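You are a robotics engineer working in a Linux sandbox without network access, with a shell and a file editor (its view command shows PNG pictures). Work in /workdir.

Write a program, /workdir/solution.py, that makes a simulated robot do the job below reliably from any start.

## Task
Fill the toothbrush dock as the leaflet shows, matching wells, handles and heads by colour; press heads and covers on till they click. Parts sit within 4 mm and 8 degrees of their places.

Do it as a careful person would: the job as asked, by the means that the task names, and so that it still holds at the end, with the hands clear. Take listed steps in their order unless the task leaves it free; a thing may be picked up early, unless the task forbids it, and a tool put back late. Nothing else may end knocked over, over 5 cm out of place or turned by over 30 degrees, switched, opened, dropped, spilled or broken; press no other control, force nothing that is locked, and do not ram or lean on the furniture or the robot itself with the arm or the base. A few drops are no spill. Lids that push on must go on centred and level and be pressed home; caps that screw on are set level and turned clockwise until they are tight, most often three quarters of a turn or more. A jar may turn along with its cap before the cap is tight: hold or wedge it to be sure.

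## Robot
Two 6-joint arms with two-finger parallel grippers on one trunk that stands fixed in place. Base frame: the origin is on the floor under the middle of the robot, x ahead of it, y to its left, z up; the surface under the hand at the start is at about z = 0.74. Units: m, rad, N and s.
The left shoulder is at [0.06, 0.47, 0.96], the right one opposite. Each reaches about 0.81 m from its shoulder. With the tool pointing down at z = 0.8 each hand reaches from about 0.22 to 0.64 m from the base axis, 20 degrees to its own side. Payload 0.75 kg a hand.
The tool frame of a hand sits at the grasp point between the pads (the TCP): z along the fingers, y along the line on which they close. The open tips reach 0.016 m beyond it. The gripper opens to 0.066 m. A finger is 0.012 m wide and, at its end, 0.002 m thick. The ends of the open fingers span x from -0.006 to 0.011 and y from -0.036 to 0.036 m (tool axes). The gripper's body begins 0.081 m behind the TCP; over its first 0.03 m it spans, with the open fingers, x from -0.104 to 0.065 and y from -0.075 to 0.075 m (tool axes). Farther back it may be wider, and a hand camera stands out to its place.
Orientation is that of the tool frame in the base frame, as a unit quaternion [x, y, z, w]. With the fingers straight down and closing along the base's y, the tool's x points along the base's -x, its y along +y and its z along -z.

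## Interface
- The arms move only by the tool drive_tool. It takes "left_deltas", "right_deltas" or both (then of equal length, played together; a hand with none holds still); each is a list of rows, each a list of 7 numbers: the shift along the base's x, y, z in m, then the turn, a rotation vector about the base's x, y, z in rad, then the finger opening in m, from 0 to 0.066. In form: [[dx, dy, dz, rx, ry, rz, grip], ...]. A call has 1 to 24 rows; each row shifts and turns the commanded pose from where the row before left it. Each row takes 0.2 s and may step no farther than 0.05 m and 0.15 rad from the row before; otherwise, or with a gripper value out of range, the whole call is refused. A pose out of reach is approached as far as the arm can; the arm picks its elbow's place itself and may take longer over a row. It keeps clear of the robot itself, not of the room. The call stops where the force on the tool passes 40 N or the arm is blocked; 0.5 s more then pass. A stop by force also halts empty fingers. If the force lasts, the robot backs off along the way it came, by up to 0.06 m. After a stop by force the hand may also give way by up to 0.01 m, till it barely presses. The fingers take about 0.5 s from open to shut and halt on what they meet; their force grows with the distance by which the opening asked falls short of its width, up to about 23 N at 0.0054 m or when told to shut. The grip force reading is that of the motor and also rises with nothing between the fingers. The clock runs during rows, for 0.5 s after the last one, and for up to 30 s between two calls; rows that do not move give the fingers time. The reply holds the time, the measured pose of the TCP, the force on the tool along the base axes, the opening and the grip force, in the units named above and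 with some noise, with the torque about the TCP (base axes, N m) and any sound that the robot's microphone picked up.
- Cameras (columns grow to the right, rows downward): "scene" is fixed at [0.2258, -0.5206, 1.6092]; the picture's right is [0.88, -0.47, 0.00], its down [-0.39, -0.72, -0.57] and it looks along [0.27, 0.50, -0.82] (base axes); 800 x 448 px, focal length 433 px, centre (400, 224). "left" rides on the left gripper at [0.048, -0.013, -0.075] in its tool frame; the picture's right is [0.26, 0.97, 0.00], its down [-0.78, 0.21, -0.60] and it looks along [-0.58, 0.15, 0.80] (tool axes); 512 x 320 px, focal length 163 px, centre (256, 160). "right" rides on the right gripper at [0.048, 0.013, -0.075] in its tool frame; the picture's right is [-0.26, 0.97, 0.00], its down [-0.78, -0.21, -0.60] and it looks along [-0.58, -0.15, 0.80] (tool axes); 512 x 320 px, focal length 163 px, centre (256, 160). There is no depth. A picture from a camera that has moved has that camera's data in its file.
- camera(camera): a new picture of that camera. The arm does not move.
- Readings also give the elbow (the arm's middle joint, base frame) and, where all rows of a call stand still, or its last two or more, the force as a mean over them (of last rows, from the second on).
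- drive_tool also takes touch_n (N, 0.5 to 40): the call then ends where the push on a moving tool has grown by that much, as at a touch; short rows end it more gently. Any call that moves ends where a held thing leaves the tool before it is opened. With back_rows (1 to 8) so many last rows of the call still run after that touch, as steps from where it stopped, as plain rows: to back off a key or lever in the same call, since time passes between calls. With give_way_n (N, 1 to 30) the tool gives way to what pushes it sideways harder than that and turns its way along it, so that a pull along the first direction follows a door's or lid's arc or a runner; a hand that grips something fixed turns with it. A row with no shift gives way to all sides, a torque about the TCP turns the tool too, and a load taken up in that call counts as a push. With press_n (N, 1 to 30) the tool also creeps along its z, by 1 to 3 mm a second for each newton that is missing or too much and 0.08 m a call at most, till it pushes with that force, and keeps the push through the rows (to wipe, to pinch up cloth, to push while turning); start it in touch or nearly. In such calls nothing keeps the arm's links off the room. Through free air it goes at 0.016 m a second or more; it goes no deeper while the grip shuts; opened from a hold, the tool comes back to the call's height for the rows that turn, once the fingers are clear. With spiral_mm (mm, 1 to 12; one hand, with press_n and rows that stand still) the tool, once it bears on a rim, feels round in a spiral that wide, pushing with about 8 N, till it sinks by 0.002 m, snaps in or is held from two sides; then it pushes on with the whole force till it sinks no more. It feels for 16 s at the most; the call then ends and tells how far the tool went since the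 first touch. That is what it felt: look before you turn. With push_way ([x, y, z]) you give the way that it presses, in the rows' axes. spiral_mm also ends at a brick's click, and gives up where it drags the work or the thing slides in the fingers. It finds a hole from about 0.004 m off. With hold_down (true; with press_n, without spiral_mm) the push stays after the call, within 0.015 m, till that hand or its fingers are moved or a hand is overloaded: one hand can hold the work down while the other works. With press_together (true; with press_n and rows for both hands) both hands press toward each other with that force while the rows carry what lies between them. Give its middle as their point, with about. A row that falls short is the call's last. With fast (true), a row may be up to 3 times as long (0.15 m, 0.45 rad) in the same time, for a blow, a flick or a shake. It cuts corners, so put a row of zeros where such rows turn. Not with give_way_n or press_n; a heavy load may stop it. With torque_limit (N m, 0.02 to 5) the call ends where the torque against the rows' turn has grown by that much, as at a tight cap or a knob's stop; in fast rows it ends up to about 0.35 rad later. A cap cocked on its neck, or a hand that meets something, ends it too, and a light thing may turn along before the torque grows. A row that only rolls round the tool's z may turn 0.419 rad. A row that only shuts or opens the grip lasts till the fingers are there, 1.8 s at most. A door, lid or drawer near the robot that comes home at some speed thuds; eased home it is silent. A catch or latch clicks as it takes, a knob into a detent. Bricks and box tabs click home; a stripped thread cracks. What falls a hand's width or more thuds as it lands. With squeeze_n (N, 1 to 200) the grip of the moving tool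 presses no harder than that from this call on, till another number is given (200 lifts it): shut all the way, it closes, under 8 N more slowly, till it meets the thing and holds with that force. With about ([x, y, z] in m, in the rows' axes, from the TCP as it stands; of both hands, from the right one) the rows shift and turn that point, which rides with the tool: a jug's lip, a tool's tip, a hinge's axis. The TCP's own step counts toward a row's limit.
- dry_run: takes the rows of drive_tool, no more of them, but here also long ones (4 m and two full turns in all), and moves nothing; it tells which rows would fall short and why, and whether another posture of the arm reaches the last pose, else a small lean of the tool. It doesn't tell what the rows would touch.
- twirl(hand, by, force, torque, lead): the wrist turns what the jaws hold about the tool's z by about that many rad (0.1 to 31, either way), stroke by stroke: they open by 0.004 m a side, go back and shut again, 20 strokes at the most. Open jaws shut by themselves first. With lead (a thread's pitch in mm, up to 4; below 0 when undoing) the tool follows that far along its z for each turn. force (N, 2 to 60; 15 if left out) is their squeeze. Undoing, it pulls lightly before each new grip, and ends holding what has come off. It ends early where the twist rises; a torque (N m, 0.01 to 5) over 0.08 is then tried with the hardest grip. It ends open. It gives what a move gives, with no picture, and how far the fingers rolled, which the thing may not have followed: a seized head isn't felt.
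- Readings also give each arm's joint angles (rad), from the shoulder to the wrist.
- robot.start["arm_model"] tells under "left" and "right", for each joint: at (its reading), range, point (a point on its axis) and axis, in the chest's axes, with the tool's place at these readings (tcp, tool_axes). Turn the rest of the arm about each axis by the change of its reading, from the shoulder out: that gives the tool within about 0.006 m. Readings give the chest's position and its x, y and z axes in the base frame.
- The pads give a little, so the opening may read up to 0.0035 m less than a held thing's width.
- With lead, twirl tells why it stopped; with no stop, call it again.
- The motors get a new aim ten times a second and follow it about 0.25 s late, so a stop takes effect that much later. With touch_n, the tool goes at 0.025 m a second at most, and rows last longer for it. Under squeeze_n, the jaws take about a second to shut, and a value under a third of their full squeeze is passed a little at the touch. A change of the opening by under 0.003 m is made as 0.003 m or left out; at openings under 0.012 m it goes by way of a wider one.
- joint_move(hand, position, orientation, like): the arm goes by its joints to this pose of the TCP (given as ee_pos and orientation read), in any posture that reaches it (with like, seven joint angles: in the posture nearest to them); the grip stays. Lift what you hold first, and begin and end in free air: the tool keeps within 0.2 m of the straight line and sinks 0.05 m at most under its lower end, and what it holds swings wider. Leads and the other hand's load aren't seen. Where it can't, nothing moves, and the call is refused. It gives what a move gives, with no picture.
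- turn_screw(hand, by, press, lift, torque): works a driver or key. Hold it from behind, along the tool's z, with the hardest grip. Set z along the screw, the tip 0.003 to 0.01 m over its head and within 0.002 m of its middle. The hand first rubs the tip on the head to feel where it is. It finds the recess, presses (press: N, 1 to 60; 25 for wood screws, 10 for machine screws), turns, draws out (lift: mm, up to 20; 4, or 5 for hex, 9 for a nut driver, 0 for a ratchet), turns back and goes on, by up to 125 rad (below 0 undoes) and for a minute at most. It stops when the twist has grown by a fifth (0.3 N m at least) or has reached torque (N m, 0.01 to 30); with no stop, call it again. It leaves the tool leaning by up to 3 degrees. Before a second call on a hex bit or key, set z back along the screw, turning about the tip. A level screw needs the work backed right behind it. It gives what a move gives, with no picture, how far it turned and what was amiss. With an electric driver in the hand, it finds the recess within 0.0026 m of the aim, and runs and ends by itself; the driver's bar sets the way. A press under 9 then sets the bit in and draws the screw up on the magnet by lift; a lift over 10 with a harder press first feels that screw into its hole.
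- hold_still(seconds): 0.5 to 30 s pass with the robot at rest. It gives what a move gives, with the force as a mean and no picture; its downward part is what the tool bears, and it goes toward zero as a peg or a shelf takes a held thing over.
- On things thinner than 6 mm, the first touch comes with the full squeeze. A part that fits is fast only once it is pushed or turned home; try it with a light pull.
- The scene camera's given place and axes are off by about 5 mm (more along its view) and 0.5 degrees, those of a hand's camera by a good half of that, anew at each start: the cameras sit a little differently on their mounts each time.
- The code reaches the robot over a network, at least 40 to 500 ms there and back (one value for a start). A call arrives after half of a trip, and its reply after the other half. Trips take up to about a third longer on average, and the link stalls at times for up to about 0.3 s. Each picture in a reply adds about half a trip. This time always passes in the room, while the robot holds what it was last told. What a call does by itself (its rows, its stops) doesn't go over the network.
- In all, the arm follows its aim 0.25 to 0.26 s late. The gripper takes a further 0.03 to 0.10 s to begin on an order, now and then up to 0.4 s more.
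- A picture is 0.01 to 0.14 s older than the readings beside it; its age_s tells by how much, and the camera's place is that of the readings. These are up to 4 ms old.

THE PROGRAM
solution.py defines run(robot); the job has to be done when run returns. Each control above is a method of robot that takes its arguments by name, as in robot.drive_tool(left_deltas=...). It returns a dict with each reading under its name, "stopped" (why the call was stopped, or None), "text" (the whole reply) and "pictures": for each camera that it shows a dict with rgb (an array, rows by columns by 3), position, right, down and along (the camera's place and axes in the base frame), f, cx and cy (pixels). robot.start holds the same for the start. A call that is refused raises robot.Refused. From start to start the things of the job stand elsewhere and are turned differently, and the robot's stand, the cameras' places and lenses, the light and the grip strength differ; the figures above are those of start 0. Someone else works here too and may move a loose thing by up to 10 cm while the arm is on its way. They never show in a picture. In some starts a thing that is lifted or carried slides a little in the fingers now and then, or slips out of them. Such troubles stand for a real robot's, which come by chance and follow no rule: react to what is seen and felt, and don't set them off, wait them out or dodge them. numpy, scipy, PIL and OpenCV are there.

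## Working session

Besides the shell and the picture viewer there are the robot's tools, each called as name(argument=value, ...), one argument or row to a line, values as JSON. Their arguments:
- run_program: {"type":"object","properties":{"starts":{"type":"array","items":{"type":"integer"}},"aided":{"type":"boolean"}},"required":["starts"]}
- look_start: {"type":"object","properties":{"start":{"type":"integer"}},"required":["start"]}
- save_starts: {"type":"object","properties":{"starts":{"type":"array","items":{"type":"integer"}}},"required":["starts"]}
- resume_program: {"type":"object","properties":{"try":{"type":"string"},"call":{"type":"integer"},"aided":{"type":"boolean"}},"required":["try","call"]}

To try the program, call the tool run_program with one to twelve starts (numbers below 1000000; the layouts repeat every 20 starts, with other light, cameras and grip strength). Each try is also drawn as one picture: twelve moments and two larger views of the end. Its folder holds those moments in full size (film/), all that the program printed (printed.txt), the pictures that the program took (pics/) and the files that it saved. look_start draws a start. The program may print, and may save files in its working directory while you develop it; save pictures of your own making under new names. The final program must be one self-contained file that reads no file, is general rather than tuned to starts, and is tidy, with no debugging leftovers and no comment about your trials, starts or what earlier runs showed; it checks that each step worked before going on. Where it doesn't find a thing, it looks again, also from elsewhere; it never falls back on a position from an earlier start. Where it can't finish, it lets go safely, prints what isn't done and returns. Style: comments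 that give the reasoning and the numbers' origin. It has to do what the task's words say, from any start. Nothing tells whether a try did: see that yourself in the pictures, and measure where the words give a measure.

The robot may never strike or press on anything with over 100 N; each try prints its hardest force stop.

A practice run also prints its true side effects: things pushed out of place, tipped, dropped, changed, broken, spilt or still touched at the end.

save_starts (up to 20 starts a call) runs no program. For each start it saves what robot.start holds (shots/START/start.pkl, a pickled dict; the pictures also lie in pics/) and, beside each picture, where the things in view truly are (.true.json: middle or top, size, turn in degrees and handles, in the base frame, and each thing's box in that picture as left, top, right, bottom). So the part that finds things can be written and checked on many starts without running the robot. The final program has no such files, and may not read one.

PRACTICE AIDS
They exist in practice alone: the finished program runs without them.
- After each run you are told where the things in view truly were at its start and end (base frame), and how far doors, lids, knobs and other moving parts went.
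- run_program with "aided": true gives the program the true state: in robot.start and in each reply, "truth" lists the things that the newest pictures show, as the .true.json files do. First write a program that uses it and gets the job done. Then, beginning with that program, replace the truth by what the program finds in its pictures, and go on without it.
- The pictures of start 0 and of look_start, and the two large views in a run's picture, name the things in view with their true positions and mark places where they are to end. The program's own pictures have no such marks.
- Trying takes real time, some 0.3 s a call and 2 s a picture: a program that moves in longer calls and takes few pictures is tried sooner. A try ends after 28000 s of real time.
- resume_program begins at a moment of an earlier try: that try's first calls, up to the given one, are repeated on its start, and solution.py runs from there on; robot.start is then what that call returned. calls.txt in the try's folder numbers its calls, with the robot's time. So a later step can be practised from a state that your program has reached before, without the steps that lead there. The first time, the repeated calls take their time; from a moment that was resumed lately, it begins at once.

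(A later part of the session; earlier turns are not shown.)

```bash
cd /workdir; cat src/g_job.py src/h_run.py
```

```text
# ---------------------------------------------------------------- the job

# Poses of the right hand (x, y, z, heading and tilt in degrees; the left one mirrors them) from which the two cameras
# see the whole table from several sides, and the pose in which it waits.
SURVEY = ((0.33, -0.39, 0.99, 80, -5), (0.36, -0.57, 0.99, 80, 15), (0.59, -0.51, 1.0, 110, 5), (0.57, -0.37, 0.99, 110, -5),
          (0.52, -0.26, 0.99, 80, -5), (0.44, -0.1, 0.99, 35, -5), (0.47, -0.14, 0.99, -50, -5), (0.3, -0.15, 1.0, 10, 40))
PARK = (0.27, -0.5, 1.05, 0, 10)
# The leaflet's steps, with the colours that each needs.
STEPS = {"handle": COLOURS, "head": COLOURS, "cover": (None,) * 4, "pump": (None,)}
PATIENCE = 5
# How far things may be from where they were last seen: any thing, one that was touched, one that stands in the dock
# and was touched, and one in the fingers (tool axes), which the pads keep centred but let slide and pivot.
DRIFT = np.array([0.3 * MM, 0.3 * MM, 0, 0, 0, 0.002])
TOUCHED = np.r_[[3 * MM] * 3, [0.03] * 3]
NUDGED = np.array([MM, MM, 0, 0, 0, 0.003])
IN_HAND = np.array([2.5 * MM, 0, 2.5 * MM, 0, 0.06, 0])


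def stance(hand, x, y, z, heading, tilt):
    return solve_joints(hand, np.array([x, y * SIDE[hand], z]), tool_axes(heading * SIDE[hand] * DEG, tilt * DEG))


def unseen(fits, due):
    """Whether too little of a thing's outline was found where it should show."""
    return fits < 0.3 * due - 3


class Job:
    def __init__(self, robot):
        self.rig, self.model, self.rng = Rig(robot), Model(), np.random.default_rng(0)
        self.mishaps, self.failures = 0, (Trouble, robot.Refused)

    def things(self, kind):
        return [thing for thing in self.model.things if thing.kind == kind]

    def held(self, hand):
        return next((thing for thing in self.model.things if thing.hand == hand), None)

    def pose(self, thing):
        """Foot and axis of a part in the base frame."""
        position, axes, _ = self.model.pose(thing, self.rig.joints)
        return position, axes[:, 2]

    def tool(self, hand):
        return self.model.true_chain(hand, self.rig.joints[hand])[:2]

    def open_seats(self, kind):
        if kind in SEAT_HEIGHT:
            # A cover shuts its handle off, so it has to wait for the head.
            handles = [part for part in self.things("handle") if part.seat] if kind == "head" else [
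                head.seat.carrier for head in self.things("head") if head.seat]
            seats = [Seat(kind, handle.colour if kind == "head" else None, handle) for handle in handles]
        else:
            seats = [Seat(kind, colour, dock) for dock in self.things("dock") for colour in STEPS[kind]]
        return [seat for seat in seats if all(part.seat != seat for part in self.things(kind))]

    def sits(self, part, seat):
        """Whether the part is home: within the task's 4 mm and 8 degrees, less what the pictures may be off."""
        (foot, way), (position, axis) = seat.pose(), self.pose(part)
        return np.linalg.norm(position - foot) < 3.5 * MM and angle_between(axis, way) < 6 * DEG

    # ------------------------------------------------------------ moving

    def in_the_way(self, hand, postures):
        """Whether the other arm is too near to this one at any of the postures."""
        world = World(self.model, hand, [self.rig.joints[OTHER[hand]]])
        return world.apart(*arm_balls(self.model, hand, np.array(postures), OPEN, self.held(hand))).min() < MARGIN

    def travel(self, hand, goal, insist=True):
        """Goes through free air to a posture; the other arm is parked first if there is no way past it."""
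        rig = self.rig
        if hand in rig.adrift:
            rig.anchor(hand, rig.joints[hand])
        world = World(self.model, hand, [rig.joints[OTHER[hand]]])
        path = not self.in_the_way(hand, [goal]) and world.route(rig.joints[hand], goal, rig.widths[hand], self.held(hand), self.rng)
        if path:
            rig.follow(hand, path)
        elif insist:
            self.travel(OTHER[hand], stance(OTHER[hand], *PARK), False)
            self.travel(hand, goal, False)
        else:
            raise Trouble(f"the {hand} hand finds no free way")

    def park(self, hand):
        self.travel(hand, stance(hand, *PARK))

    def slide(self, hand, position, axes, stride=12 * MM, learn=False):
        """Moves the tool straight to a true pose, by `stride` a row."""
        start, turned = self.tool(hand)
        shares = np.linspace(0, 1, int(np.linalg.norm(position - start) / stride) + 2)[1:, None]
        path = self.model.joints_for(hand, start + shares * (position - start),
                                     turn(shares * turn_vector(axes @ turned.T)) @ turned, self.rig.joints[hand])
        if not ((path > JOINT_LOW) & (path < JOINT_HIGH)).all():
            raise Trouble(f"the {hand} hand cannot reach")
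        self.rig.glide(hand, path, learn=learn)

    def shift(self, hand, vector, stride=12 * MM):
        position, axes = self.tool(hand)
        self.slide(hand, position + vector, axes, stride)

    def settle(self, hand, hold, foot, way, tolerance):
        """Brings the hand to where a part so held has this pose. Every new command ends about 1 mm off at random, so
        it tries till the miss across the part's axis is within the tolerance, which eases as it goes."""
        goal = hold.aligned(self.tool(hand)[1], foot, way)
        for attempt in range(8):
            position, axes = self.tool(hand)
            miss = position + axes @ hold.feet[0] - foot
            dbg('    settle', miss * 1e3)  #dev
            if (np.linalg.norm(np.cross(miss, way)) < tolerance * (1 + 0.15 * attempt) and abs(miss @ way) < 2 * MM
                    and angle_between(axes @ hold.ways[0], way) < DEG * (1 + 0.2 * attempt)):
                return
            self.slide(hand, *goal, learn=True)
        raise Trouble(f"the {hand} hand does not get to its place")

    # ------------------------------------------------------------ looking

    def tour(self):
        """Pictures of the whole table. After a mishap they are taken from somewhat different places."""
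        for hand in SIDE:
            self.park(hand)
        views = self.rig.look("scene")
        for hand in SIDE:
            for pose in SURVEY:
                pose = pose + min(self.mishaps, 2) * self.rng.uniform(-1, 1, 5) * [0.015, 0.02, 0, 10, 5]
                postures = np.array([stance(hand, *(pose + [0, 0, rise, 0, 0])) for rise in (0, 0.04, 0.08, 0.12)])
                gaps = World(self.model, hand).clearance(postures, OPEN, self.held(hand))
                postures = postures[(gaps > 1.5 * MARGIN) & np.isfinite(strain(postures))]
                if len(postures):
                    self.travel(hand, postures[0])
                    views += self.rig.look(hand)
            self.park(hand)
        return views

    def missing(self, kind):
        """The colours in which parts of this kind have not been found."""
        found = collections.Counter(part.colour for part in self.things(kind))
        return list((collections.Counter(STEPS[kind]) - found).elements())

    def survey(self):
        """Looks at the whole table, forgets what is not where it was, and seeks all that is missing."""
        model, views, prior = self.model, self.tour(), None
        self.views = views  #dev
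        if model.things:
            search = self.revise(views)
        else:
            prior = model.errors, model.cov.copy()
            if not find_dock(model, views):
                raise Trouble("the dock is not in sight")
            model.update(views, (10, 6, 3, 2))
            search = Search(model, views)
        search.find_boards()
        # The large and coloured things come first: they refine the cameras, and hide no more of the rest.
        for kinds in (["handle"], ["pump", "head", "cover"]):
            for kind in kinds:
                for colour in self.missing(kind):
                    search.find_part(kind, colour)
            if prior:
                model.update(views, (4, 3, 2), prior=prior)
        for board in self.things("board"):
            spots = np.reshape([(head.position - board.position) @ board.axes for head in self.things("head")], (-1, 3))
            across = spots[(np.abs(spots) < [0.1, 0.065, 0.02]).all(1), 1]
            if len(across) and not len(board.pegs):
                board.pegs = PEGS * [1, -np.sign(across.mean()), 1, 1]
        for kind in STEPS:
            for seat, part in itertools.product(self.open_seats(kind), self.things(kind)):
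                if part.colour == seat.colour and not part.hand and not part.seat and self.sits(part, seat):
                    part.seat = seat
        say('survey t %.0f' % self.rig.reply['t'], len(model.things), 'things; missing', [(k, c) for k in STEPS for c in self.missing(k)])  #dev

    def revise(self, views):
        """Fits the known things to a new tour. What has clicked onto a handle goes where that goes."""
        model = self.model
        for thing in model.things:
            model.loosen(thing, IN_HAND if thing.hand else NUDGED if thing.seat or thing.kind in BOXES else TOUCHED)
        support = model.update(views, (6, 3, 2))
        dbg('revise', *[f'{thing} {support[thing].astype(int)}' for thing in model.things])  #dev
        search, dock = Search(model, views), self.things("dock")[0]
        if unseen(*support[dock]):
            search.follow_dock(dock, [part for part in model.things if part.seat])
            support = model.update(views, (6, 3, 2))
        for thing in list(model.things):
            if thing.seat and thing.seat.carrier is not dock:
                gone = thing.seat.carrier not in model.things
            else:
                gone = thing is not dock and not thing.hand and (unseen(*support[thing]) or support[thing][0] < 10)
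            if gone:
                say('  gone', thing)  #dev
                model.remove(thing)
        return search

    def inspect(self, *things):
        """Fits all things to new pictures. These ones are sought farther if need be, and must be found."""
        model = self.model
        for thing in model.things:
            model.loosen(thing, DRIFT)
        views = self.rig.look(*SIDE, "scene")
        support = model.update(views, (10, 5, 2))
        self.views = views  #dev
        say('  look', *[f'{thing} {support[thing].astype(int)}' for thing in things], '| low:', *[f'{thing} {s.astype(int)}' for thing, s in support.items() if s[0] < 0.35 * s[1] and s[1] > 15])  #dev
        lost = [thing for thing in things if unseen(*support[thing])]
        if lost:
            for thing in lost:
                model.loosen(thing, 3 * (IN_HAND if thing.hand else NUDGED if thing.kind == "dock" else TOUCHED))
            support = model.update(views, (28, 16, 8, 4, 2), only=lost)
            say('  wide', *[f'{thing} {support[thing].astype(int)}' for thing in lost])  #dev
        self.check(*things)  #dev
        for thing in lost:
            if unseen(*support[thing]):
                raise Trouble(f"the {thing} is not where it was")

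    def watch(self, hand, points, postures):
        """Puts the idle hand where it sees the points from the side and is clear of the other's postures."""
        worker = OTHER[hand]
        axes = self.model.true_chain(worker, postures[-1])[1]
        q = viewpoint(World(self.model, hand, [self.rig.joints[worker], *postures]), self.rig.joints[hand], points,
                      arm_balls(self.model, worker, postures[-1][None], 0.03), axes[:, 2] - axes[:, 0])
        self.travel(hand, stance(hand, *PARK) if q is None else q)

    # ------------------------------------------------------------ handling

    def grips(self, hand, part):
        """Whether the opening fits the part, whose thinnest stretch worth holding has half its full width."""
        return part.radius - MM < self.rig.widths[hand] < 2 * part.radius + 2 * MM

    def take(self, part, plan):
        """Takes the part and lifts it; gives False, having touched nothing, if the plan no longer fits its pose."""
        rig, model, hand, hold = self.rig, self.model, plan.hand, plan.hold
        position, axes = model.true_chain(hand, plan.here)[:2]
        before = model.joints_for(hand, position - STAND_OFF * axes[:, 2], axes, plan.here)
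        if self.in_the_way(hand, [plan.here]):
            self.park(OTHER[hand])
        self.travel(hand, before)
        model.loosen(part, TOUCHED * ([1, 1, 0.1, 0.1, 0.1, 0] if part.axes[2, 2] > 0.95 else [1, 1, 0.2, 0.5, 0.5, 2]))
        self.inspect(part)
        goal = hold.aligned(axes, *self.pose(part))
        if np.linalg.norm(goal[0] - position) > 6 * MM or angle_between(goal[1][:, 1], axes[:, 1]) > 8 * DEG:
            return False
        rig.fingers(hand, hold.widths(part)[0] + 2 * TAKING_GAP)
        self.slide(hand, *goal)
        self.settle(hand, hold, *self.pose(part), 1.2 * MM)
        rig.fingers(hand, 0)
        say('  width %.1f' % (rig.widths[hand] * 1e3))  #dev
        if not self.grips(hand, part):
            self.let_go(hand, part)
            model.remove(part)
            raise Trouble(f"the {part} is not in the fingers")
        model.hand_over(part, hand, rig.joints)
        # The pads centre the part and turn it square to them.
        part.position[1] = 0
        part.axes = frame_along(unit(part.axes[:, 2] * [1, 0, 1]))
        model.forget(part, slice(None))
        model.loosen(part, IN_HAND + [0, 0.4 * MM, 0, 0.015, 0, 0.015])
        self.shift(hand, LIFT * UP, 8 * MM)
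        return True

    def let_go(self, hand, part):
        rig = self.rig
        rig.push(hand, rig.joints[hand], 0 * UP)
        # The opening reads about 1.5 mm less than the width of what is held.
        rig.fingers(hand, rig.widths[hand] + 1.5 * MM + 2 * LEAVING_GAP if part.hand else 2 * (part.radius + TAKING_GAP))
        if part.hand:
            self.model.hand_over(part, None, rig.joints)
            self.model.loosen(part, TOUCHED)
        self.shift(hand, -STAND_OFF * self.tool(hand)[1][:, 2])
        rig.fingers(hand, OPEN)

    def carry(self, part, plan, foot, way, height):
        """Brings the held part to `height` over a pose, with the other hand looking on."""
        model, hand = self.model, plan.hand
        axes = model.true_chain(hand, plan.there)[1]
        over = model.joints_for(hand, *plan.hold.aligned(axes, foot + height * UP, way), plan.there)
        sight = OTHER[hand], foot + np.outer(height + np.array([-0.02, 0, 0.025]), UP)
        self.watch(*sight, [*np.linspace(self.rig.joints[hand], over, 4)[1:-1], plan.there, over])
        watching = self.rig.command[OTHER[hand]]
        self.travel(hand, over)
        if self.rig.command[OTHER[hand]] is not watching:
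            self.watch(*sight, [plan.there, over])

    def look_in_hand(self, part, *others):
        if not self.grips(part.hand, part):
            raise Trouble(f"the {part} has slipped")
        self.model.loosen(part, IN_HAND / 2)
        for other in others:
            self.model.loosen(other, NUDGED)
        self.inspect(part, *others)

    def height(self, part, seat):
        foot, way = seat.pose()
        return (self.pose(part)[0] - foot) @ way

    def lower(self, part, seat, height):
        """Moves the held part to `height` over its seat; tells whether it got there."""
        foot, way = seat.pose()
        self.slide(part.hand, *Hold.of(part).aligned(self.tool(part.hand)[1], foot + height * way, way), 4 * MM)
        say('  stage %.0f' % (height * 1e3), (self.pose(part)[0] - foot) * 1e3, np.array(self.rig.reply[part.hand + '_contact_force']))  #dev
        return self.height(part, seat) < height + 3 * MM

    def insert(self, part, seat):
        """Lines the part up by the pictures and lowers it; where it lands on a rim, it lifts it and starts again."""
        first, *stages = np.array(STAGES[part.kind]) * MM
        for _ in range(4):
            for _ in range(2):
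                self.look_in_hand(part, seat.carrier)
                foot, way = seat.pose()
                self.settle(part.hand, Hold.of(part), foot + first * way, way, 0.8 * MM)
            if all(self.lower(part, seat, height) for height in stages):
                return
            self.lower(part, seat, first + 3 * MM)
        raise Trouble(f"the {part} does not go in")

    def press(self, part, seat):
        """Pushes the part home along its seat's axis: lightly into a well, and harder and harder, up to the 30 N that
        a push fit may need, till a head or cover clicks. Tells whether it did."""
        rig, hand, (foot, way), clicks = self.rig, part.hand, seat.pose(), self.rig.clicks
        for force in (5, 10, 15, 20, 25, 30) if part.kind in SEAT_HEIGHT else (4,):
            aim = Hold.of(part).aligned(self.tool(hand)[1], foot + self.height(part, seat) * way, way)
            rig.push(hand, self.model.joints_for(hand, *aim, rig.joints[hand]), -force * way)
            say('  push', force, (self.pose(part)[0] - foot) * 1e3, np.array(self.rig.reply[hand + '_contact_force']))  #dev
            if rig.clicks > clicks:
                return True
        return part.kind not in SEAT_HEIGHT

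    def fit(self, part, seat, plan):
        rig, hand = self.rig, plan.hand
        self.carry(part, plan, *seat.pose(), (STAGES[part.kind][0] + 8) * MM)
        clicks = rig.clicks
        self.insert(part, seat)
        for _ in range(3):
            if rig.clicks > clicks or self.press(part, seat):
                break
            rig.push(hand, rig.joints[hand], 0 * UP)
            self.look_in_hand(part, seat.carrier)
        clicked = rig.clicks > clicks
        part.seat = seat if clicked else None
        self.let_go(hand, part)
        self.model.loosen(seat.carrier, NUDGED)
        self.inspect(part, seat.carrier)
        say('  final', (self.pose(part)[0] - seat.pose()[0]) * 1e3, 'tilt %.1f' % (angle_between(self.pose(part)[1], seat.pose()[1]) / DEG), 'clicked', clicked)  #dev
        if not clicked and not self.sits(part, seat):
            raise Trouble(f"the {part} is not home")
        part.seat = seat
        self.mishaps = 0

    def set_aside(self, part, stop, plan):
        """Stands or lays the held part on the table."""
        hand, (foot, way) = plan.hand, stop
        self.carry(part, plan, foot, way, LIFT)
        self.look_in_hand(part)
        for height in (6 * MM, 0):
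            self.slide(hand, *Hold.of(part).aligned(self.tool(hand)[1], foot + height * UP, way), 5 * MM)
        self.rig.push(hand, self.rig.joints[hand], -4 * UP)
        self.let_go(hand, part)
        self.inspect(part)

    def move(self, part, seat, plan, stop):
        say('aside' if stop else 'fit', part, plan.hand, 't %.0f' % self.rig.reply['t'], 'cost %.2f' % plan.cost, 'slant %.0f' % (angle_between(-plan.hold.ways[0], UP) / DEG), plan.hold.feet[0] * 1e3, 'q', plan.there, *((stop[0] * 1e3, stop[1]) if stop else ()))  #dev
        if part.hand or self.take(part, plan):
            if stop:
                self.set_aside(part, stop, plan)
            else:
                self.fit(part, seat, plan)

    def withdraw(self, hand):
        """Gets a hand out of whatever it was in at a mishap: a held part straight up, empty fingers straight back."""
        part, world = self.held(hand), World(self.model, hand)
        if part and not self.grips(hand, part):
            self.model.remove(part)
        elif part and part.seat:
            self.let_go(hand, part)
        elif part and world.clearance(self.rig.joints[hand][None], self.rig.widths[hand], part)[0] < 0:
            self.shift(hand, STAGES[part.kind][0] * MM * UP, 6 * MM)
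        if not self.held(hand) and self.rig.grip[hand] < OPEN:
            if world.clearance(self.rig.joints[hand][None], OPEN)[0] < MARGIN:
                self.shift(hand, -STAND_OFF * self.tool(hand)[1][:, 2])
            self.rig.fingers(hand, OPEN)

    # ------------------------------------------------------------ the steps of the leaflet

    def planner(self, kind):
        return Planner(self.model, self.rig.joints, kind, self.rng, self.mishaps)

    def put_away(self, part):
        """Brings a part whose turn it is not to a free place on the table."""
        seats = self.open_seats(part.kind) if part.kind == "pump" else []
        _, plan, stop = self.planner(part.kind).by_stop(part, seats[0] if seats else None)
        if plan:
            self.move(part, None, plan, stop)

    def clear_dock(self):
        """Puts away whatever lies over the wells."""
        dock = self.things("dock")[0]
        for part in list(self.model.things):
            if part.kind in PROFILES and not part.seat and not part.hand and part.axes[2, 2] < 0.95:
                points = (part.position + part.solid.corners @ part.axes.T - dock.position) @ dock.axes
                if (np.abs(points[:, :2]) < dock.solid.half[:2] - 5 * MM).all(1).any():
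                    self.put_away(part)

    def step(self, kind):
        """Fits all parts of one kind. A part takes one move, or two with a stop; the rest is for surprises."""
        for _ in range(4 * len(STEPS[kind]) + 2):
            seats, held = self.open_seats(kind), [part for part in self.model.things if part.hand]
            if not seats:
                return
            if held and held[0].kind != kind:
                self.put_away(held[0])
                continue
            move = self.planner(kind).next_move(seats, held or [part for part in self.things(kind) if not part.seat])
            if not move:
                break
            self.move(*move)
        raise Trouble(f"a {kind} is missing or out of reach")

    def work(self):
        """Takes the steps in their order. After a mishap it looks at the whole table again and goes on from what it
        finds there; a step that has failed PATIENCE times in a row is left undone."""
        steps = list(STEPS)
        for _ in range(len(STEPS) * PATIENCE + 10):
            kind = steps[0]
            try:
                for hand in SIDE:
                    with contextlib.suppress(*self.failures):
                        self.withdraw(hand)
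                self.survey()
                if self.mishaps < 2 and any(map(self.missing, steps)):
                    raise Trouble("not all parts are in sight")
                if not any(map(self.held, SIDE)):
                    self.clear_dock()
                for kind in steps:
                    self.step(kind)
                return
            except self.failures as trouble:
                print(f"looking again, since {trouble}")
                dbg(f"TROUBLE {trouble}")  #dev
                self.mishaps += 1
                if self.mishaps >= PATIENCE:
                    steps.remove(kind)
                    self.mishaps = 0
                if not steps:
                    return

    def finish(self):
        """Puts down what is still held, takes the hands away, and tells what is not done."""
        for hand in SIDE:
            for _ in range(3):
                with contextlib.suppress(*self.failures):
                    self.withdraw(hand)
                    if self.held(hand):
                        self.put_away(self.held(hand))
                    self.park(hand)
                    break
        undone = [f"{count} x {kind}" for kind in STEPS
                  for count in [len(STEPS[kind]) - sum(bool(part.seat) for part in self.things(kind))] if count]
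        print("not done: " + ", ".join(undone) if undone else "the dock is filled")
def run(robot):
    job = Job(robot)
    job.work()
    job.finish()
```

```bash
cd /workdir; cat work/dev.py work/p_all.py work/ev.py work/t22.py; ls work runs
```

```text
# ---- dev hooks
import pickle as _pk, time as _time
np.set_printoptions(precision=1,suppress=True,linewidth=200)
LOG=dict(views=[],moves=[],truth={},events=[])
class Spy:
    def __init__(s,robot): s._r=robot; s.start=robot.start; s.Refused=robot.Refused; s.n=0; s.keys=set(); s.truth=robot.start.get('truth',[])
    def __getattr__(s,k):
        def f(**kw):
            s.n+=1; r=getattr(s._r,k)(**kw)
            if k!='camera':
                odd=[l for l in r['text'].split('\n') if not l.startswith(('t:','left_','right_','chest','left joints','right joints','truth'))]
                if odd: say('  !!',s.n,' | '.join(odd)[:200])
                new=set(r)-s.keys; s.keys|=new
                if new: dbg('keys',new)
            if k=='camera':
                s.truth=r.get('truth',[])
                for t in s.truth: LOG['truth'][(t['name'],tuple(t['centre']))]=t
            return r
        return f
_look,_glide=Rig.look,Rig.glide
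def _l(s,*c):
    V=_look(s,*c)
    for v in V: LOG['views'].append(dict(camera=v.camera,rgb=v.rgb,f=v.focal,centre=v.centre,given=v.given,joints=v.joints,widths=v.widths,n=s.robot.n,truth=s.robot.truth))
    return V
def _g(s,hand,path,*a,**k):
    q0=s.joints[hand].copy(); tr=s.trim[hand].copy(); r=_glide(s,hand,path,*a,**k)
    LOG['moves'].append((hand,q0,np.array(path),s.joints[hand].copy(),tr,s.command[hand].copy(),s.robot.n)); return r
Rig.look,Rig.glide=_l,_g
def dump(): _pk.dump(LOG,open('log.pkl','wb'))
_lines=open('debug.txt','w')
def dbg(*a): print(*a,file=_lines,flush=True)
def say(*a): print(*a); dbg(*a)
def _check(s,*things):
    dbg('   event',len(LOG['events']))
    T=list({(t['name'],tuple(t['centre'])):t for v in LOG['views'][-3:] for t in v['truth']}.values())
    for th in things:
        p,a=s.pose(th); c=p+a*(th.length/2 if th.kind not in BOXES else th.solid.half[2])
        cand=[t for t in T if th.kind==t['name'].split()[-1] and (th.colour not in COLOURS or th.colour in t['name'])]
        if cand:
            t=min(cand,key=lambda t:np.linalg.norm(c-t['centre'])); say('   vs truth',th,(c-t['centre'])*1e3,'tilt %.1f/%d'%(angle_between(a,UP)/DEG,t['tilt']),t['foot_top_z'],'hold',th.position*1e3 if th.hand else '')
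    LOG['events'].append((len(LOG['views']),_pk.dumps(s.model.__dict__['errors']),[(t.kind,t.colour,t.position.copy(),t.axes.copy(),t.hand) for t in s.model.things]))
Job.check=_check
def run(robot):
    job=Job(Spy(robot))
    try:
        job.work(); job.finish()
    except Exception:
        import traceback; dbg(traceback.format_exc()); print(traceback.format_exc()[-300:])
    dump()
say=dbg
"""ev.py RUN EVENT... : draws the model over the three views of an inspect; no EVENT lists them"""
from dv import *
def view_of(d,grey=None):
    p,R=d['given']; return View(d['camera'],dict(rgb=d['rgb'],f=d['f'],cx=d['centre'][0]+.5,cy=d['centre'][1]+.5,position=p,right=R[:,0],down=R[:,1],along=R[:,2]),d['joints'],d['widths'],grey)
def event(L,k):
    n,err,things=L['events'][k]; m=Model(); m.errors=pickle.loads(err)
    for kind,col,p,R,hand in things:
        t=m.add(Thing(kind,col,p,R),np.zeros(6)); t.hand=hand
    grey={}
    for d in L['views'][max(0,n-40):n-3]: grey[d['camera']]=view_of(d,grey.get(d['camera'])).grey
    return m,[view_of(d,grey.get(d['camera'])) for d in L['views'][n-3:n]]
def crop(m,v,im,sc,centre,half=(150,100)):
    c=v.project(centre[None])[0][0]; c=np.clip(c,half,np.array(v.rgb.shape[1::-1])-half).astype(int)
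    return im[(c[1]-half[1])*sc:(c[1]+half[1])*sc,(c[0]-half[0])*sc:(c[0]+half[0])*sc]
if __name__=='__main__':
    L=pickle.load(open(f'../runs/{sys.argv[1]}/log.pkl','rb'))
    ims=[]
    for k in map(int,sys.argv[2:]):
        m,V=event(L,k); dock=[t for t in m.things if t.kind=='dock'][0]
        for v in V:
            m.aim(v); im=draw(m,v,2); ims.append(crop(m,v,im,2,dock.position+.12*UP,(130,130)))
    grid(ims,3)
# dry planning of the whole job on truth models
from dv import *
import sol, json, glob
def truth_model(s):
    T={}
    for f in glob.glob(f'/workdir/shots/{s}/pics/*.true.json'):
        for t in json.load(open(f))['things']: T[(t['name'],tuple(t['centre']))]=t
    m=Model()
    for t in T.values():
        th=from_truth(t)
        if th: m.add(th,np.zeros(6))
    for b in m.things:
        if b.kind=='board':
            spots=np.reshape([(h.position-b.position)@b.axes for h in m.things if h.kind=='head'],(-1,3))
            a=spots[(np.abs(spots)<[.1,.065,.02]).all(1),1]
            if len(a): b.pegs=PEGS*[1,-np.sign(a.mean()),1,1]
    return m
def dry(m,name):
    job=Job.__new__(Job); job.model=m; job.rng=np.random.default_rng(0); job.mishaps=0
    class R: joints={h:stance(h,*PARK) for h in SIDE}
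    job.rig=R; out=[]
    def move(part,seat,plan,stop):
        if stop:
            part.position,part.axes=stop[0],frame_along(stop[1]); out.append('[%s %.1f %s]'%(plan.hand[0].upper(),plan.cost,'up' if stop[1][2]>.5 else 'lie'))
        else:
            part.position,w=seat.pose(); part.axes=EYE; part.seat=seat
            out.append('%s%s%s %.1f/%.0f'%(part.kind[:2],(part.colour or seat.carrier.colour[0])[0],plan.hand[0].upper(),plan.cost,angle_between(-plan.hold.ways[0],UP)/DEG))
    job.move=move; t0=time.time()
    job.clear_dock()
    for kind in STEPS:
        try: job.step(kind)
        except Trouble as e: out.append('TROUBLE %s(missing %d)'%(kind,len(job.missing(kind))))
    print(name,*out,'%.0fs'%(time.time()-t0),sep=', ',flush=True)
if __name__=='__main__':
    for i in sys.argv[1:]: dry(truth_model(int(i)),i)
runs:
002_start0
003_start0
004_start1
004_start2
005_start1
005_start14
006_start0
006_start3
007_start1
008_start1
009_start22
009_start24
009_start25
009_start26
009_start27
009_start28
010_start14
011_start14
012_start0
012_start14
012_start2
012_start7
013_start0
014_start1
014_start14
014_start2
014_start7

work:
__pycache__
a.txt
a1.py
a2.py
a3.py
a4.py
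b.txt
dev.py
dv.py
ev.py
fing.pkl
fing.py
fit0.py
fit1.py
fit2.py
fit3.py
kin.py
m0.pkl
m0.png
m1.pkl
m1.png
m2.pkl
m2.png
m3.pkl
m3.png
m4.pkl
m4.png
m5.pkl
m6.pkl
m7.pkl
mont.py
mv1.pkl
mv14.pkl
o1.txt
o2.txt
p_all.py
p_one.py
p_press.py
p_probe.py
p_servo.py
p_survey.py
s_cover.png
s_handle.png
s_head.png
s_pump.png
show.py
sol.py
src_ctx3
t1.py
t10.py
t11.py
t12.py
t13.py
t14.py
t15.py
t16.py
t17.py
t18.py
t19.py
t2.py
t20.py
t21.py
t22.py
t3.py
t30.py
t31.py
t4.py
t5.py
t6.py
t7.py
t8.py
t9.py
v0.py
z.png
z2.png
```

```bash
cd /workdir; cp -r src work/src_ctx4; cat work/dv.py work/t31.py; cat runs/014_start7/printed.txt; grep -n "TROUBLE\|wide\|gone\|survey" runs/014_start*/debug.txt
```

```text
"""offline helpers"""
from sol import *
import pickle,sys,time
np.set_printoptions(precision=2,suppress=True,linewidth=200)
def q6(r,h): return np.delete(np.array(r[h+'_joint angles']),2)
def mkview(c,r,p): return View(c,p,{h:q6(r,h) for h in SIDE},{h:r[h+'_width'] for h in SIDE})
def draw(m,v,sc=2,limit=2):
    im=cv2.resize(np.ascontiguousarray(v.rgb[:,:,::-1]),None,fx=sc,fy=sc,interpolation=cv2.INTER_CUBIC)
    e=m.measure(v,m.cov*0,limit,None)
    if e is None: return im
    px=m.linearise(v,e)[0]
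    for p,f,o,b,l in zip(px,e.found,e.offset,e.blocked,e.looks):
        c=(0,255,0) if f and abs(o)<.5 else (0,255,255) if f and abs(o)<1 else (255,0,255) if f else (128,128,128) if b or l=='white' else (0,0,255)
        cv2.circle(im,tuple(((p+.5)*sc-.5).round().astype(int).tolist()),1,c,-1)
    return im
def grid(ims,cols=2,f='z.png'):
    h=max(i.shape[0] for i in ims);w=max(i.shape[1] for i in ims)
    ims=[np.pad(i,((0,h-i.shape[0]),(0,w-i.shape[1]),(0,0))) for i in ims]; ims+=[ims[0]*0]*(-len(ims)%cols)
    cv2.imwrite('/workdir/work/'+f,np.vstack([np.hstack(ims[i:i+cols]) for i in range(0,len(ims),cols)]))
def from_truth(t):
    n=t['name']; c=np.array(t['centre'],float); Z=about(2,t.get('yaw',0)*DEG)
    if n=='toothbrush dock': return Thing('dock',COLOURS,[*c[:2],TABLE],Z)
    if 'board' in n: return Thing('board',None,[*c[:2],TABLE],Z)
    kind=n.split()[-1]
    if kind not in PROFILES: return None
    th=Thing(kind,n.split()[0] if kind in('handle','head') else None,c,Z@about(1,t['tilt']*DEG))
    th.position=c-th.axes[:,2]*th.length/2
    if t['tilt']==0: th.position[2]=t['foot_top_z'][0]
    return th
def side(v,p,R,L,sc=6,w=22):
    """picture on the plane through the axis that faces the camera"""
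    a=R[:,2]; e=unit(np.cross(a,v.position-p)); zz,xx=np.mgrid[L/MM+8:-8:-1/sc,-w:w:1/sc]
    px=v.project(p+zz[...,None]*MM*a+xx[...,None]*MM*e)[0].astype(np.float32)
    im=cv2.remap(np.ascontiguousarray(v.rgb[:,:,::-1]),px,None,cv2.INTER_CUBIC)
    for z in range(0,int(L/MM)+8,5):
        y=int((L/MM+8-z)*sc); cv2.line(im,(0,y),(12 if z%10 else 22,y),(0,0,0),1)
        if z%10==0: cv2.putText(im,str(z),(2,y-2),0,.35,(0,0,200),1)
    return im
def load(f):
    L=pickle.load(open(f,'rb')); V=[]; grey={}
    for d in L['views']:
        p,R=d['given']; v=View(d['camera'],dict(rgb=d['rgb'],f=d['f'],cx=d['centre'][0]+.5,cy=d['centre'][1]+.5,position=p,right=R[:,0],down=R[:,1],along=R[:,2]),d['joints'],d['widths'],grey.get(d['camera']))
        grey[v.camera]=v.grey; v.n=d['n']; v.truth=d['truth']; V.append(v)
    return L,V
import glob
SURV=sorted(glob.glob('/workdir/runs/006*/log.pkl')+glob.glob('/workdir/runs/009*/log.pkl'))
from t22 import *
np.set_printoptions(precision=2,suppress=True,linewidth=200)
def fill(m,upto,skip=()):
    dock=[t for t in m.things if t.kind=='dock'][0]
    for t in list(m.things):
        if t.kind in PROFILES: m.remove(t)
    H={}
    for c in COLOURS:
        H[c]=m.add(Seat('handle',c,dock).filling(),np.zeros(6))
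        m.add(Seat('head',c,H[c]).filling(),np.zeros(6))
        if upto=='pump': m.add(Seat('cover',None,H[c]).filling(),np.zeros(6))
    return dock,H
def diag(s,kind,colour,dz=0):
    m=truth_model(s); dock,H=fill(m,kind)
    seat=Seat(kind,None,dock if kind=='pump' else H[colour]); part=seat.filling(); holds=Hold.all_for(kind); foot,way=seat.pose()
    foot=foot+dz*UP; print(s,kind,foot)
    for hand in SIDE:
        w=World(m,hand); n=180
        P,A=holds.tool_poses(foot,way,np.arange(n)*2*np.pi/n); P=P.reshape(-1,3); A=A.reshape(-1,3,3); W=np.repeat(holds.widths(part),n)+5*MM
        q=m.joints_for(hand,P,A); ok=~np.isnan(q).any(1); rows=[]; T=[];B=[];S=[];Q=[]
        idx=np.nonzero(ok)[0]
        if not len(idx): continue
        for back,up in ((0,0),(0,1),(1,0),(.25,0),(.55,0),(0,.4)):
            th=m.joints_for(hand,P[idx]-back*STAND_OFF*A[idx,:,2]+up*STAGES[kind][0]*MM*UP,A[idx],q[idx])
            T.append(w.clearance(th,OPEN if back==1 else W[idx])); B.append(th[:,2]-STRAIGHT); S.append(np.abs(th[:,4])); Q.append(th[:,1])
        T=np.array(T);B=np.min(B,0);S=np.min(S,0)
        for bmin,qm in ((.3,1.1),(.3,1.18),(.2,1.18)):
            sc=np.where((B>bmin)&(S>.2)&(np.max(Q,0)<qm),T.min(0),-1)
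            for i in np.argsort(-sc)[:1]:
                h=idx[i]//n
                print(hand,bmin,qm,'h %.0f depth %d slant %.0f'%(holds.heights()[h]*1e3,(h//11)%3,angle_between(-holds.ways[h],UP)/DEG),'T',T[:,i]*1e3,'q',q[idx[i]])
diag(5,'cover','blue'); diag(13,'pump',None); diag(13,'pump',None,.014); diag(10,'pump',None)
looking again, since the green handle is not where it was
looking again, since the green handle is not where it was
looking again, since the green handle is not where it was
looking again, since the blue handle is not where it was
looking again, since the cover does not go in
looking again, since the blue handle is not where it was
looking again, since the pump is not where it was
looking again, since the pump is not where it was
looking again, since the pump does not go in
not done: 2 x cover
runs/014_start1/debug.txt:38:survey t 80 16 things; missing []
runs/014_start1/debug.txt:394:  wide yellow handle [11 27]
runs/014_start1/debug.txt:401:  wide yellow handle [ 0 37]
runs/014_start1/debug.txt:403:TROUBLE the yellow handle is not where it was
runs/014_start1/debug.txt:405:survey t 931 16 things; missing []
runs/014_start14/debug.txt:36:survey t 77 16 things; missing []
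runs/014_start14/debug.txt:373:TROUBLE it found no way there; nothing moved
runs/014_start14/debug.txt:375:survey t 788 16 things; missing []
runs/014_start14/debug.txt:436:  wide pump [ 31 104]
runs/014_start2/debug.txt:38:survey t 93 16 things; missing []
runs/014_start2/debug.txt:205:TROUBLE the left hand does not get to its place
runs/014_start2/debug.txt:207:survey t 639 16 things; missing []
runs/014_start7/debug.txt:39:survey t 85 16 things; missing []
runs/014_start7/debug.txt:311:  wide green handle [ 0 19]
runs/014_start7/debug.txt:313:TROUBLE the green handle is not where it was
runs/014_start7/debug.txt:315:survey t 767 16 things; missing []
runs/014_start7/debug.txt:348:  wide green handle [ 5 40]
runs/014_start7/debug.txt:350:TROUBLE the green handle is not where it was
runs/014_start7/debug.txt:352:survey t 953 16 things; missing []
runs/014_start7/debug.txt:355:  wide green handle [ 0 31]
runs/014_start7/debug.txt:357:TROUBLE the green handle is not where it was
runs/014_start7/debug.txt:359:survey t 1055 16 things; missing []
runs/014_start7/debug.txt:362:  wide blue handle [ 1 25]
runs/014_start7/debug.txt:364:TROUBLE the blue handle is not where it was
runs/014_start7/debug.txt:366:survey t 1161 16 things; missing []
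runs/014_start7/debug.txt:369:  wide blue handle [10 29]
runs/014_start7/debug.txt:429:TROUBLE the cover does not go in
runs/014_start7/debug.txt:431:survey t 1332 16 things; missing []
runs/014_start7/debug.txt:434:  wide blue handle [ 1 21]
runs/014_start7/debug.txt:437:TROUBLE the blue handle is not where it was
runs/014_start7/debug.txt:439:survey t 1445 16 things; missing []
runs/014_start7/debug.txt:459:  wide pump [ 31 118]
runs/014_start7/debug.txt:462:TROUBLE the pump is not where it was
runs/014_start7/debug.txt:464:survey t 1623 16 things; missing []
runs/014_start7/debug.txt:467:  wide pump [ 31 115]
runs/014_start7/debug.txt:470:TROUBLE the pump is not where it was
runs/014_start7/debug.txt:472:survey t 1732 16 things; missing []
runs/014_start7/debug.txt:526:TROUBLE the pump does not go in
runs/014_start7/debug.txt:528:survey t 1878 16 things; missing []
```

```bash
cd /workdir/work; sed -n 440,530p ../runs/014_start7/debug.txt | grep -v settle | cut -c1-220
```

```text
aside cover right t 1445 cost 0.24 slant 75 [64.3 -0.1 26.2] q [-0.4  0.7  2.3 -1.5 -1.3  0.2] [ 420. -420.  740.] [0. 0. 1.]
  look cover [142 169] | low:
   vs truth cover [ 3.4 -2.5 -1.4] tilt 1.7/2 [0.784, 0.87] hold [64.5 -0.1 25.2]
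  look cover [151 173] | low: green head [ 4 24]
   vs truth cover [ 3.6 -2.5 -1.4] tilt 0.9/0 [0.74, 0.824] hold 
fit pump left t 1481 cost 1.53 slant 90 [81.5  0.   8.5] q [ 0.3  0.8  2.1 -0.8 -1.4  0.2]
  look pump [202 220] | low: dock [ 4 29] green head [ 4 24]
   vs truth pump [ 6.5 -0.7  0.1] tilt 90.1/90 [0.737, 0.777] hold 
  width 33.3
  look pump [ 35 119] dock [ 99 202] | low: pump [ 35 119] cover [12 47]
   vs truth pump [ 5.1 -1.2  0.9] tilt 0.6/0 [0.788, 0.914] hold [81.1 -0.3  7.9]
   vs truth dock [ 5.5 -2.2 -0. ] tilt 0.0/0 [0.74, 0.776] hold 
  look pump [ 24 122] dock [103 202] | low: pump [ 24 122]
  wide pump [ 31 118]
   vs truth pump [ 5.  -2.3  1.7] tilt 0.5/1 [0.78, 0.907] hold [80.6 -0.3  8.1]
   vs truth dock [ 5.5 -2.3 -0. ] tilt 0.0/0 [0.74, 0.776] hold 
TROUBLE the pump is not where it was
revise dock [278 765] board [225 279] board [456 489] blue handle [388 641] pink handle [283 438] green handle [379 530] yellow handle [300 470] pump [144 307] blue head [342 512] pink head [0 0] green head [259 377] yel
survey t 1623 16 things; missing []
fit pump left t 1623 cost 0.11 slant 91 [81.7 -0.1  6.1] q [ 0.3  0.8  2.1 -0.9 -1.4  0.2]
  look pump [ 24 104] dock [106 201] | low: pump [ 24 104]
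  wide pump [ 31 115]
   vs truth pump [ 5.4 -1.8  1.4] tilt 1.8/2 [0.787, 0.914] hold [80.7 -0.2  9.6]
   vs truth dock [ 5.7 -2.1 -0. ] tilt 0.0/0 [0.74, 0.776] hold 
TROUBLE the pump is not where it was
revise dock [267 726] board [243 285] board [359 407] blue handle [315 538] pink handle [255 357] green handle [328 480] yellow handle [344 563] pump [179 377] blue head [280 381] pink head [0 0] green head [214 290] yel
survey t 1732 16 things; missing []
fit pump left t 1732 cost 0.01 slant 85 [82.4 -0.3 14.1] q [ 0.5  0.7  2.3 -0.4 -1.3  0.1]
  look pump [18 69] dock [ 93 207] | low: pump [18 69]
   vs truth pump [ 3.1  0.6 -0.4] tilt 0.9/5 [0.789, 0.919] hold [83.3 -0.  14.1]
   vs truth dock [ 5.6 -2.2 -0. ] tilt 0.0/0 [0.74, 0.776] hold 
  look pump [18 67] dock [102 220] | low: pump [18 67]
   vs truth pump [ 2.7  0.4 -0.5] tilt 1.0/4 [0.779, 0.909] hold [83.6 -0.1 13. ]
   vs truth dock [ 5.5 -2.3 -0. ] tilt 0.0/0 [0.74, 0.776] hold 
  stage 19 [ 1.7 -0.7 22.6] [-1.2  0.1  1.2]
  stage 32 [-0.8 -0.5 31.2] [-0.7 -0.1 -1.7]
  look pump [24 82] dock [ 98 209] | low: pump [24 82]
   vs truth pump [ 3.4  1.1 -1.1] tilt 1.0/5 [0.782, 0.912] hold [84.   0.  13.7]
   vs truth dock [ 5.6 -2.4 -0. ] tilt 0.0/0 [0.74, 0.776] hold 
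  look pump [29 77] dock [ 99 219] | low:
   vs truth pump [ 3.2  2.  -1. ] tilt 0.4/4 [0.781, 0.91] hold [84.1  0.2 14.1]
   vs truth dock [ 5.7 -2.3 -0. ] tilt 0.0/0 [0.74, 0.776] hold 
  stage 19 [ 1.8 -1.7 22.2] [ 0.7 -0.4  0.3]
  stage 32 [ 0.2  0.3 31. ] [ 0.6 -0.8 -3.2]
  look pump [24 70] dock [102 219] | low: pump [24 70]
   vs truth pump [ 3.1  1.8 -0.9] tilt 0.1/4 [0.783, 0.912] hold [84.4  0.3 13.8]
   vs truth dock [ 5.7 -2.3 -0. ] tilt 0.0/0 [0.74, 0.776] hold 
  look pump [26 83] dock [103 216] | low: pump [26 83]
   vs truth pump [ 3.   1.8 -1.1] tilt 0.1/4 [0.781, 0.91] hold [84.3  0.2 14. ]
   vs truth dock [ 5.7 -2.3 -0. ] tilt 0.0/0 [0.74, 0.776] hold 
  stage 19 [ 0.9 -0.4 22.1] [-1.2  1.   0.4]
  stage 32 [ 0.6  0.4 31.3] [-0.6 -0.3 -3. ]
  look pump [23 73] dock [ 99 214] | low: pump [23 73]
   vs truth pump [ 3.3  1.8 -1.2] tilt 0.5/4 [0.783, 0.912] hold [83.8  0.2 14.4]
   vs truth dock [ 5.7 -2.3 -0. ] tilt 0.0/0 [0.74, 0.776] hold 
  look pump [20 76] dock [101 218] | low: pump [20 76]
   vs truth pump [ 3.4  1.1 -1. ] tilt 0.2/4 [0.78, 0.91] hold [83.9  0.3 14.6]
   vs truth dock [ 5.8 -2.2 -0. ] tilt 0.0/0 [0.74, 0.776] hold 
  stage 19 [ 2.  -0.6 22.6] [ 0.1 -0.1 -0.9]
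  stage 32 [-0.4 -0.6 31.6] [-0.2  0.1 -1.9]
TROUBLE the pump does not go in
revise dock [245 694] board [145 202] board [399 445] blue handle [350 540] pink handle [310 432] green handle [388 554] yellow handle [229 407] pump [263 367] blue head [288 408] pink head [0 0] green head [265 367] yel
survey t 1878 16 things; missing []
fit pump left t 1878 cost 0.01 slant 81 [83.  -0.4 19.1] q [ 0.5  0.7  2.3 -0.2 -1.2  0.1]
  look pump [30 79] dock [105 217] | low:
```

```bash
cd /workdir/work; grep -n "event\|look pump" ../runs/014_start7/debug.txt | tail -32 | cut -c1-100 | paste - - ; grep -A1 "look pump" ../runs/014_start14/debug.txt ../runs/014_start1/debug.txt ../runs/014_start2/debug.txt | grep -v "^--" | cut -c1-150
```

```text
446:  look pump [202 220] | low: dock [ 4 29] green head [ 4 24]	451:  look pump [ 35 119] dock [ 99 202] | low: pump [ 35 119] cover [12 47]
458:  look pump [ 24 122] dock [103 202] | low: pump [ 24 122]	466:  look pump [ 24 104] dock [106 201] | low: pump [ 24 104]
474:  look pump [18 69] dock [ 93 207] | low: pump [18 69]	481:  look pump [18 67] dock [102 220] | low: pump [18 67]
488:  look pump [24 82] dock [ 98 209] | low: pump [24 82]	494:  look pump [29 77] dock [ 99 219] | low:
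500:  look pump [24 70] dock [102 219] | low: pump [24 70]	508:  look pump [26 83] dock [103 216] | low: pump [26 83]
514:  look pump [23 73] dock [ 99 214] | low: pump [23 73]	520:  look pump [20 76] dock [101 218] | low: pump [20 76]
530:  look pump [30 79] dock [105 217] | low:	535:  look pump [26 80] dock [105 217] | low: pump [26 80]
542:  look pump [34 84] dock [102 222] | low:	547:  look pump [42 93] dock [106 226] | low:
554:  look pump [35 80] dock [104 217] | low:	560:  look pump [41 89] dock [100 217] | low:
568:  look pump [100 158] dock [ 91 210] | low:	
../runs/014_start14/debug.txt:  look pump [126 147] | low:
../runs/014_start14/debug.txt-   vs truth pump [-2.4  1.7  0.3] tilt 0.4/0 [0.748, 0.874] hold 
../runs/014_start14/debug.txt:  look pump [127 199] | low:
../runs/014_start14/debug.txt-   vs truth pump [-2.2  0.8 -0. ] tilt 0.4/1 [0.785, 0.912] hold [30.5 -0.  76. ]
../runs/014_start14/debug.txt:  look pump [158 217] | low:
../runs/014_start14/debug.txt-   vs truth pump [-2.3  1.2 -0.2] tilt 0.7/0 [0.74, 0.866] hold 
../runs/014_start14/debug.txt:  look pump [ 72 111] | low:
../runs/014_start14/debug.txt-   vs truth pump [-2.4  0.3 -0.1] tilt 0.8/0 [0.74, 0.866] hold 
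../runs/014_start14/debug.txt:  look pump [ 41 115] dock [ 58 121] | low:
../runs/014_start14/debug.txt-   vs truth pump [-2.7  1.4  0.6] tilt 0.2/1 [0.787, 0.914] hold [76.   0.2 30.4]
../runs/014_start14/debug.txt:  look pump [ 41 121] dock [ 60 123] | low: pump [ 41 121]
../runs/014_start14/debug.txt-   vs truth pump [-2.5  2.1 -0.1] tilt 0.7/1 [0.78, 0.906] hold [76.   0.2 30.7]
../runs/014_start14/debug.txt:  look pump [  9 101] dock [ 59 124] | low: pump [  9 101]
../runs/014_start14/debug.txt-  wide pump [ 31 104]
../runs/014_start14/debug.txt:  look pump [ 48 126] dock [ 60 122] | low:
../runs/014_start14/debug.txt-   vs truth pump [-2.9  2.   0.7] tilt 0.5/2 [0.78, 0.907] hold [78.   0.2 22.5]
../runs/014_start14/debug.txt:  look pump [ 39 111] dock [ 59 120] | low:
../runs/014_start14/debug.txt-   vs truth pump [-2.2  2.5  0.8] tilt 1.4/5 [0.781, 0.91] hold [77.8  0.  20.7]
../runs/014_start14/debug.txt:  look pump [ 67 135] dock [ 60 124] | low:
../runs/014_start14/debug.txt-   vs truth pump [-2.8  1.1  0. ] tilt 2.7/4 [0.78, 0.908] hold [78.9  0.2 16.3]
../runs/014_start14/debug.txt:  look pump [ 59 125] dock [ 61 129] | low:
../runs/014_start14/debug.txt-   vs truth pump [-0.9  1.2  0.1] tilt 2.5/6 [0.78, 0.909] hold [79.1 -0.1 14.1]
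../runs/014_start14/debug.txt:  look pump [ 73 129] dock [ 63 131] | low:
../runs/014_start14/debug.txt-   vs truth pump [-2.6  0.7  0. ] tilt 2.4/3 [0.781, 0.909] hold [79.4  0.2 10. ]
../runs/014_start14/debug.txt:  look pump [119 154] dock [ 86 171] | low:
../runs/014_start14/debug.txt-   vs truth pump [-2.5  0.4  0.3] tilt 0.3/0 [0.752, 0.878] hold 
../runs/014_start1/debug.txt:  look pump [ 79 125] | low: pink handle [ 5 35]
../runs/014_start1/debug.txt-   vs truth pump [ 1.4 -0.2 -0.4] tilt 0.5/0 [0.748, 0.874] hold 
../runs/014_start1/debug.txt:  look pump [ 80 159] dock [ 83 160] | low:
../runs/014_start1/debug.txt-   vs truth pump [ 0.4 -1.2 -0.1] tilt 1.6/1 [0.783, 0.909] hold [76.2 -0.2 29.1]
../runs/014_start1/debug.txt:  look pump [ 90 160] dock [ 85 164] | low:
../runs/014_start1/debug.txt-   vs truth pump [ 0.5 -1.3 -0.7] tilt 1.1/1 [0.781, 0.908] hold [75.9 -0.2 30.2]
../runs/014_start1/debug.txt:  look pump [145 167] dock [ 98 176] | low:
../runs/014_start1/debug.txt-   vs truth pump [ 1.4 -0.8 -0.3] tilt 0.4/0 [0.752, 0.878] hold 
../runs/014_start2/debug.txt:  look pump [189 217] | low:
../runs/014_start2/debug.txt-   vs truth pump [-1.7 -3.4 -0.8] tilt 0.1/0 [0.748, 0.874] hold 
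../runs/014_start2/debug.txt:  look pump [127 168] dock [196 348] | low:
../runs/014_start2/debug.txt-   vs truth pump [-2.1 -3.7 -0.9] tilt 1.0/1 [0.784, 0.911] hold [71.  -0.  43.3]
../runs/014_start2/debug.txt:  look pump [133 172] dock [195 343] | low:
../runs/014_start2/debug.txt-   vs truth pump [-2.9 -3.9 -0.3] tilt 0.3/0 [0.781, 0.907] hold [71.1 -0.  43. ]
../runs/014_start2/debug.txt:  look pump [150 164] dock [191 355] | low:
../runs/014_start2/debug.txt-   vs truth pump [-2.6 -3.8 -0.3] tilt 0.4/0 [0.752, 0.878] hold 
```

```bash
cd /workdir/work; for s in 7 14; do grep "^  look" ../runs/014_start$s/debug.txt | awk '{print NR-1, $0}' | grep "look pump" | cut -c1-60; done; python3 ev.py 014_start7 $(grep "^  look" ../runs/014_start7/debug.txt | awk '{print NR-1, $0}' | grep "look pump" | sed -n '3p;6p' | cut -d' ' -f1)
```

```text
58   look pump [202 220] | low: dock [ 4 29] green head [ 4 
59   look pump [ 35 119] dock [ 99 202] | low: pump [ 35 119
60   look pump [ 24 122] dock [103 202] | low: pump [ 24 122
61   look pump [ 24 104] dock [106 201] | low: pump [ 24 104
62   look pump [18 69] dock [ 93 207] | low: pump [18 69]
63   look pump [18 67] dock [102 220] | low: pump [18 67]
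64   look pump [24 82] dock [ 98 209] | low: pump [24 82]
65   look pump [29 77] dock [ 99 219] | low:
66   look pump [24 70] dock [102 219] | low: pump [24 70]
67   look pump [26 83] dock [103 216] | low: pump [26 83]
68   look pump [23 73] dock [ 99 214] | low: pump [23 73]
69   look pump [20 76] dock [101 218] | low: pump [20 76]
70   look pump [30 79] dock [105 217] | low:
71   look pump [26 80] dock [105 217] | low: pump [26 80]
72   look pump [34 84] dock [102 222] | low:
73   look pump [42 93] dock [106 226] | low:
74   look pump [35 80] dock [104 217] | low:
75   look pump [41 89] dock [100 217] | low:
76   look pump [100 158] dock [ 91 210] | low:
52   look pump [126 147] | low:
53   look pump [127 199] | low:
54   look pump [158 217] | low:
55   look pump [ 72 111] | low:
56   look pump [ 41 115] dock [ 58 121] | low:
57   look pump [ 41 121] dock [ 60 123] | low: pump [ 41 121
58   look pump [  9 101] dock [ 59 124] | low: pump [  9 101
59   look pump [ 48 126] dock [ 60 122] | low:
60   look pump [ 39 111] dock [ 59 120] | low:
61   look pump [ 67 135] dock [ 60 124] | low:
62   look pump [ 59 125] dock [ 61 129] | low:
63   look pump [ 73 129] dock [ 63 131] | low:
64   look pump [119 154] dock [ 86 171] | low:
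```

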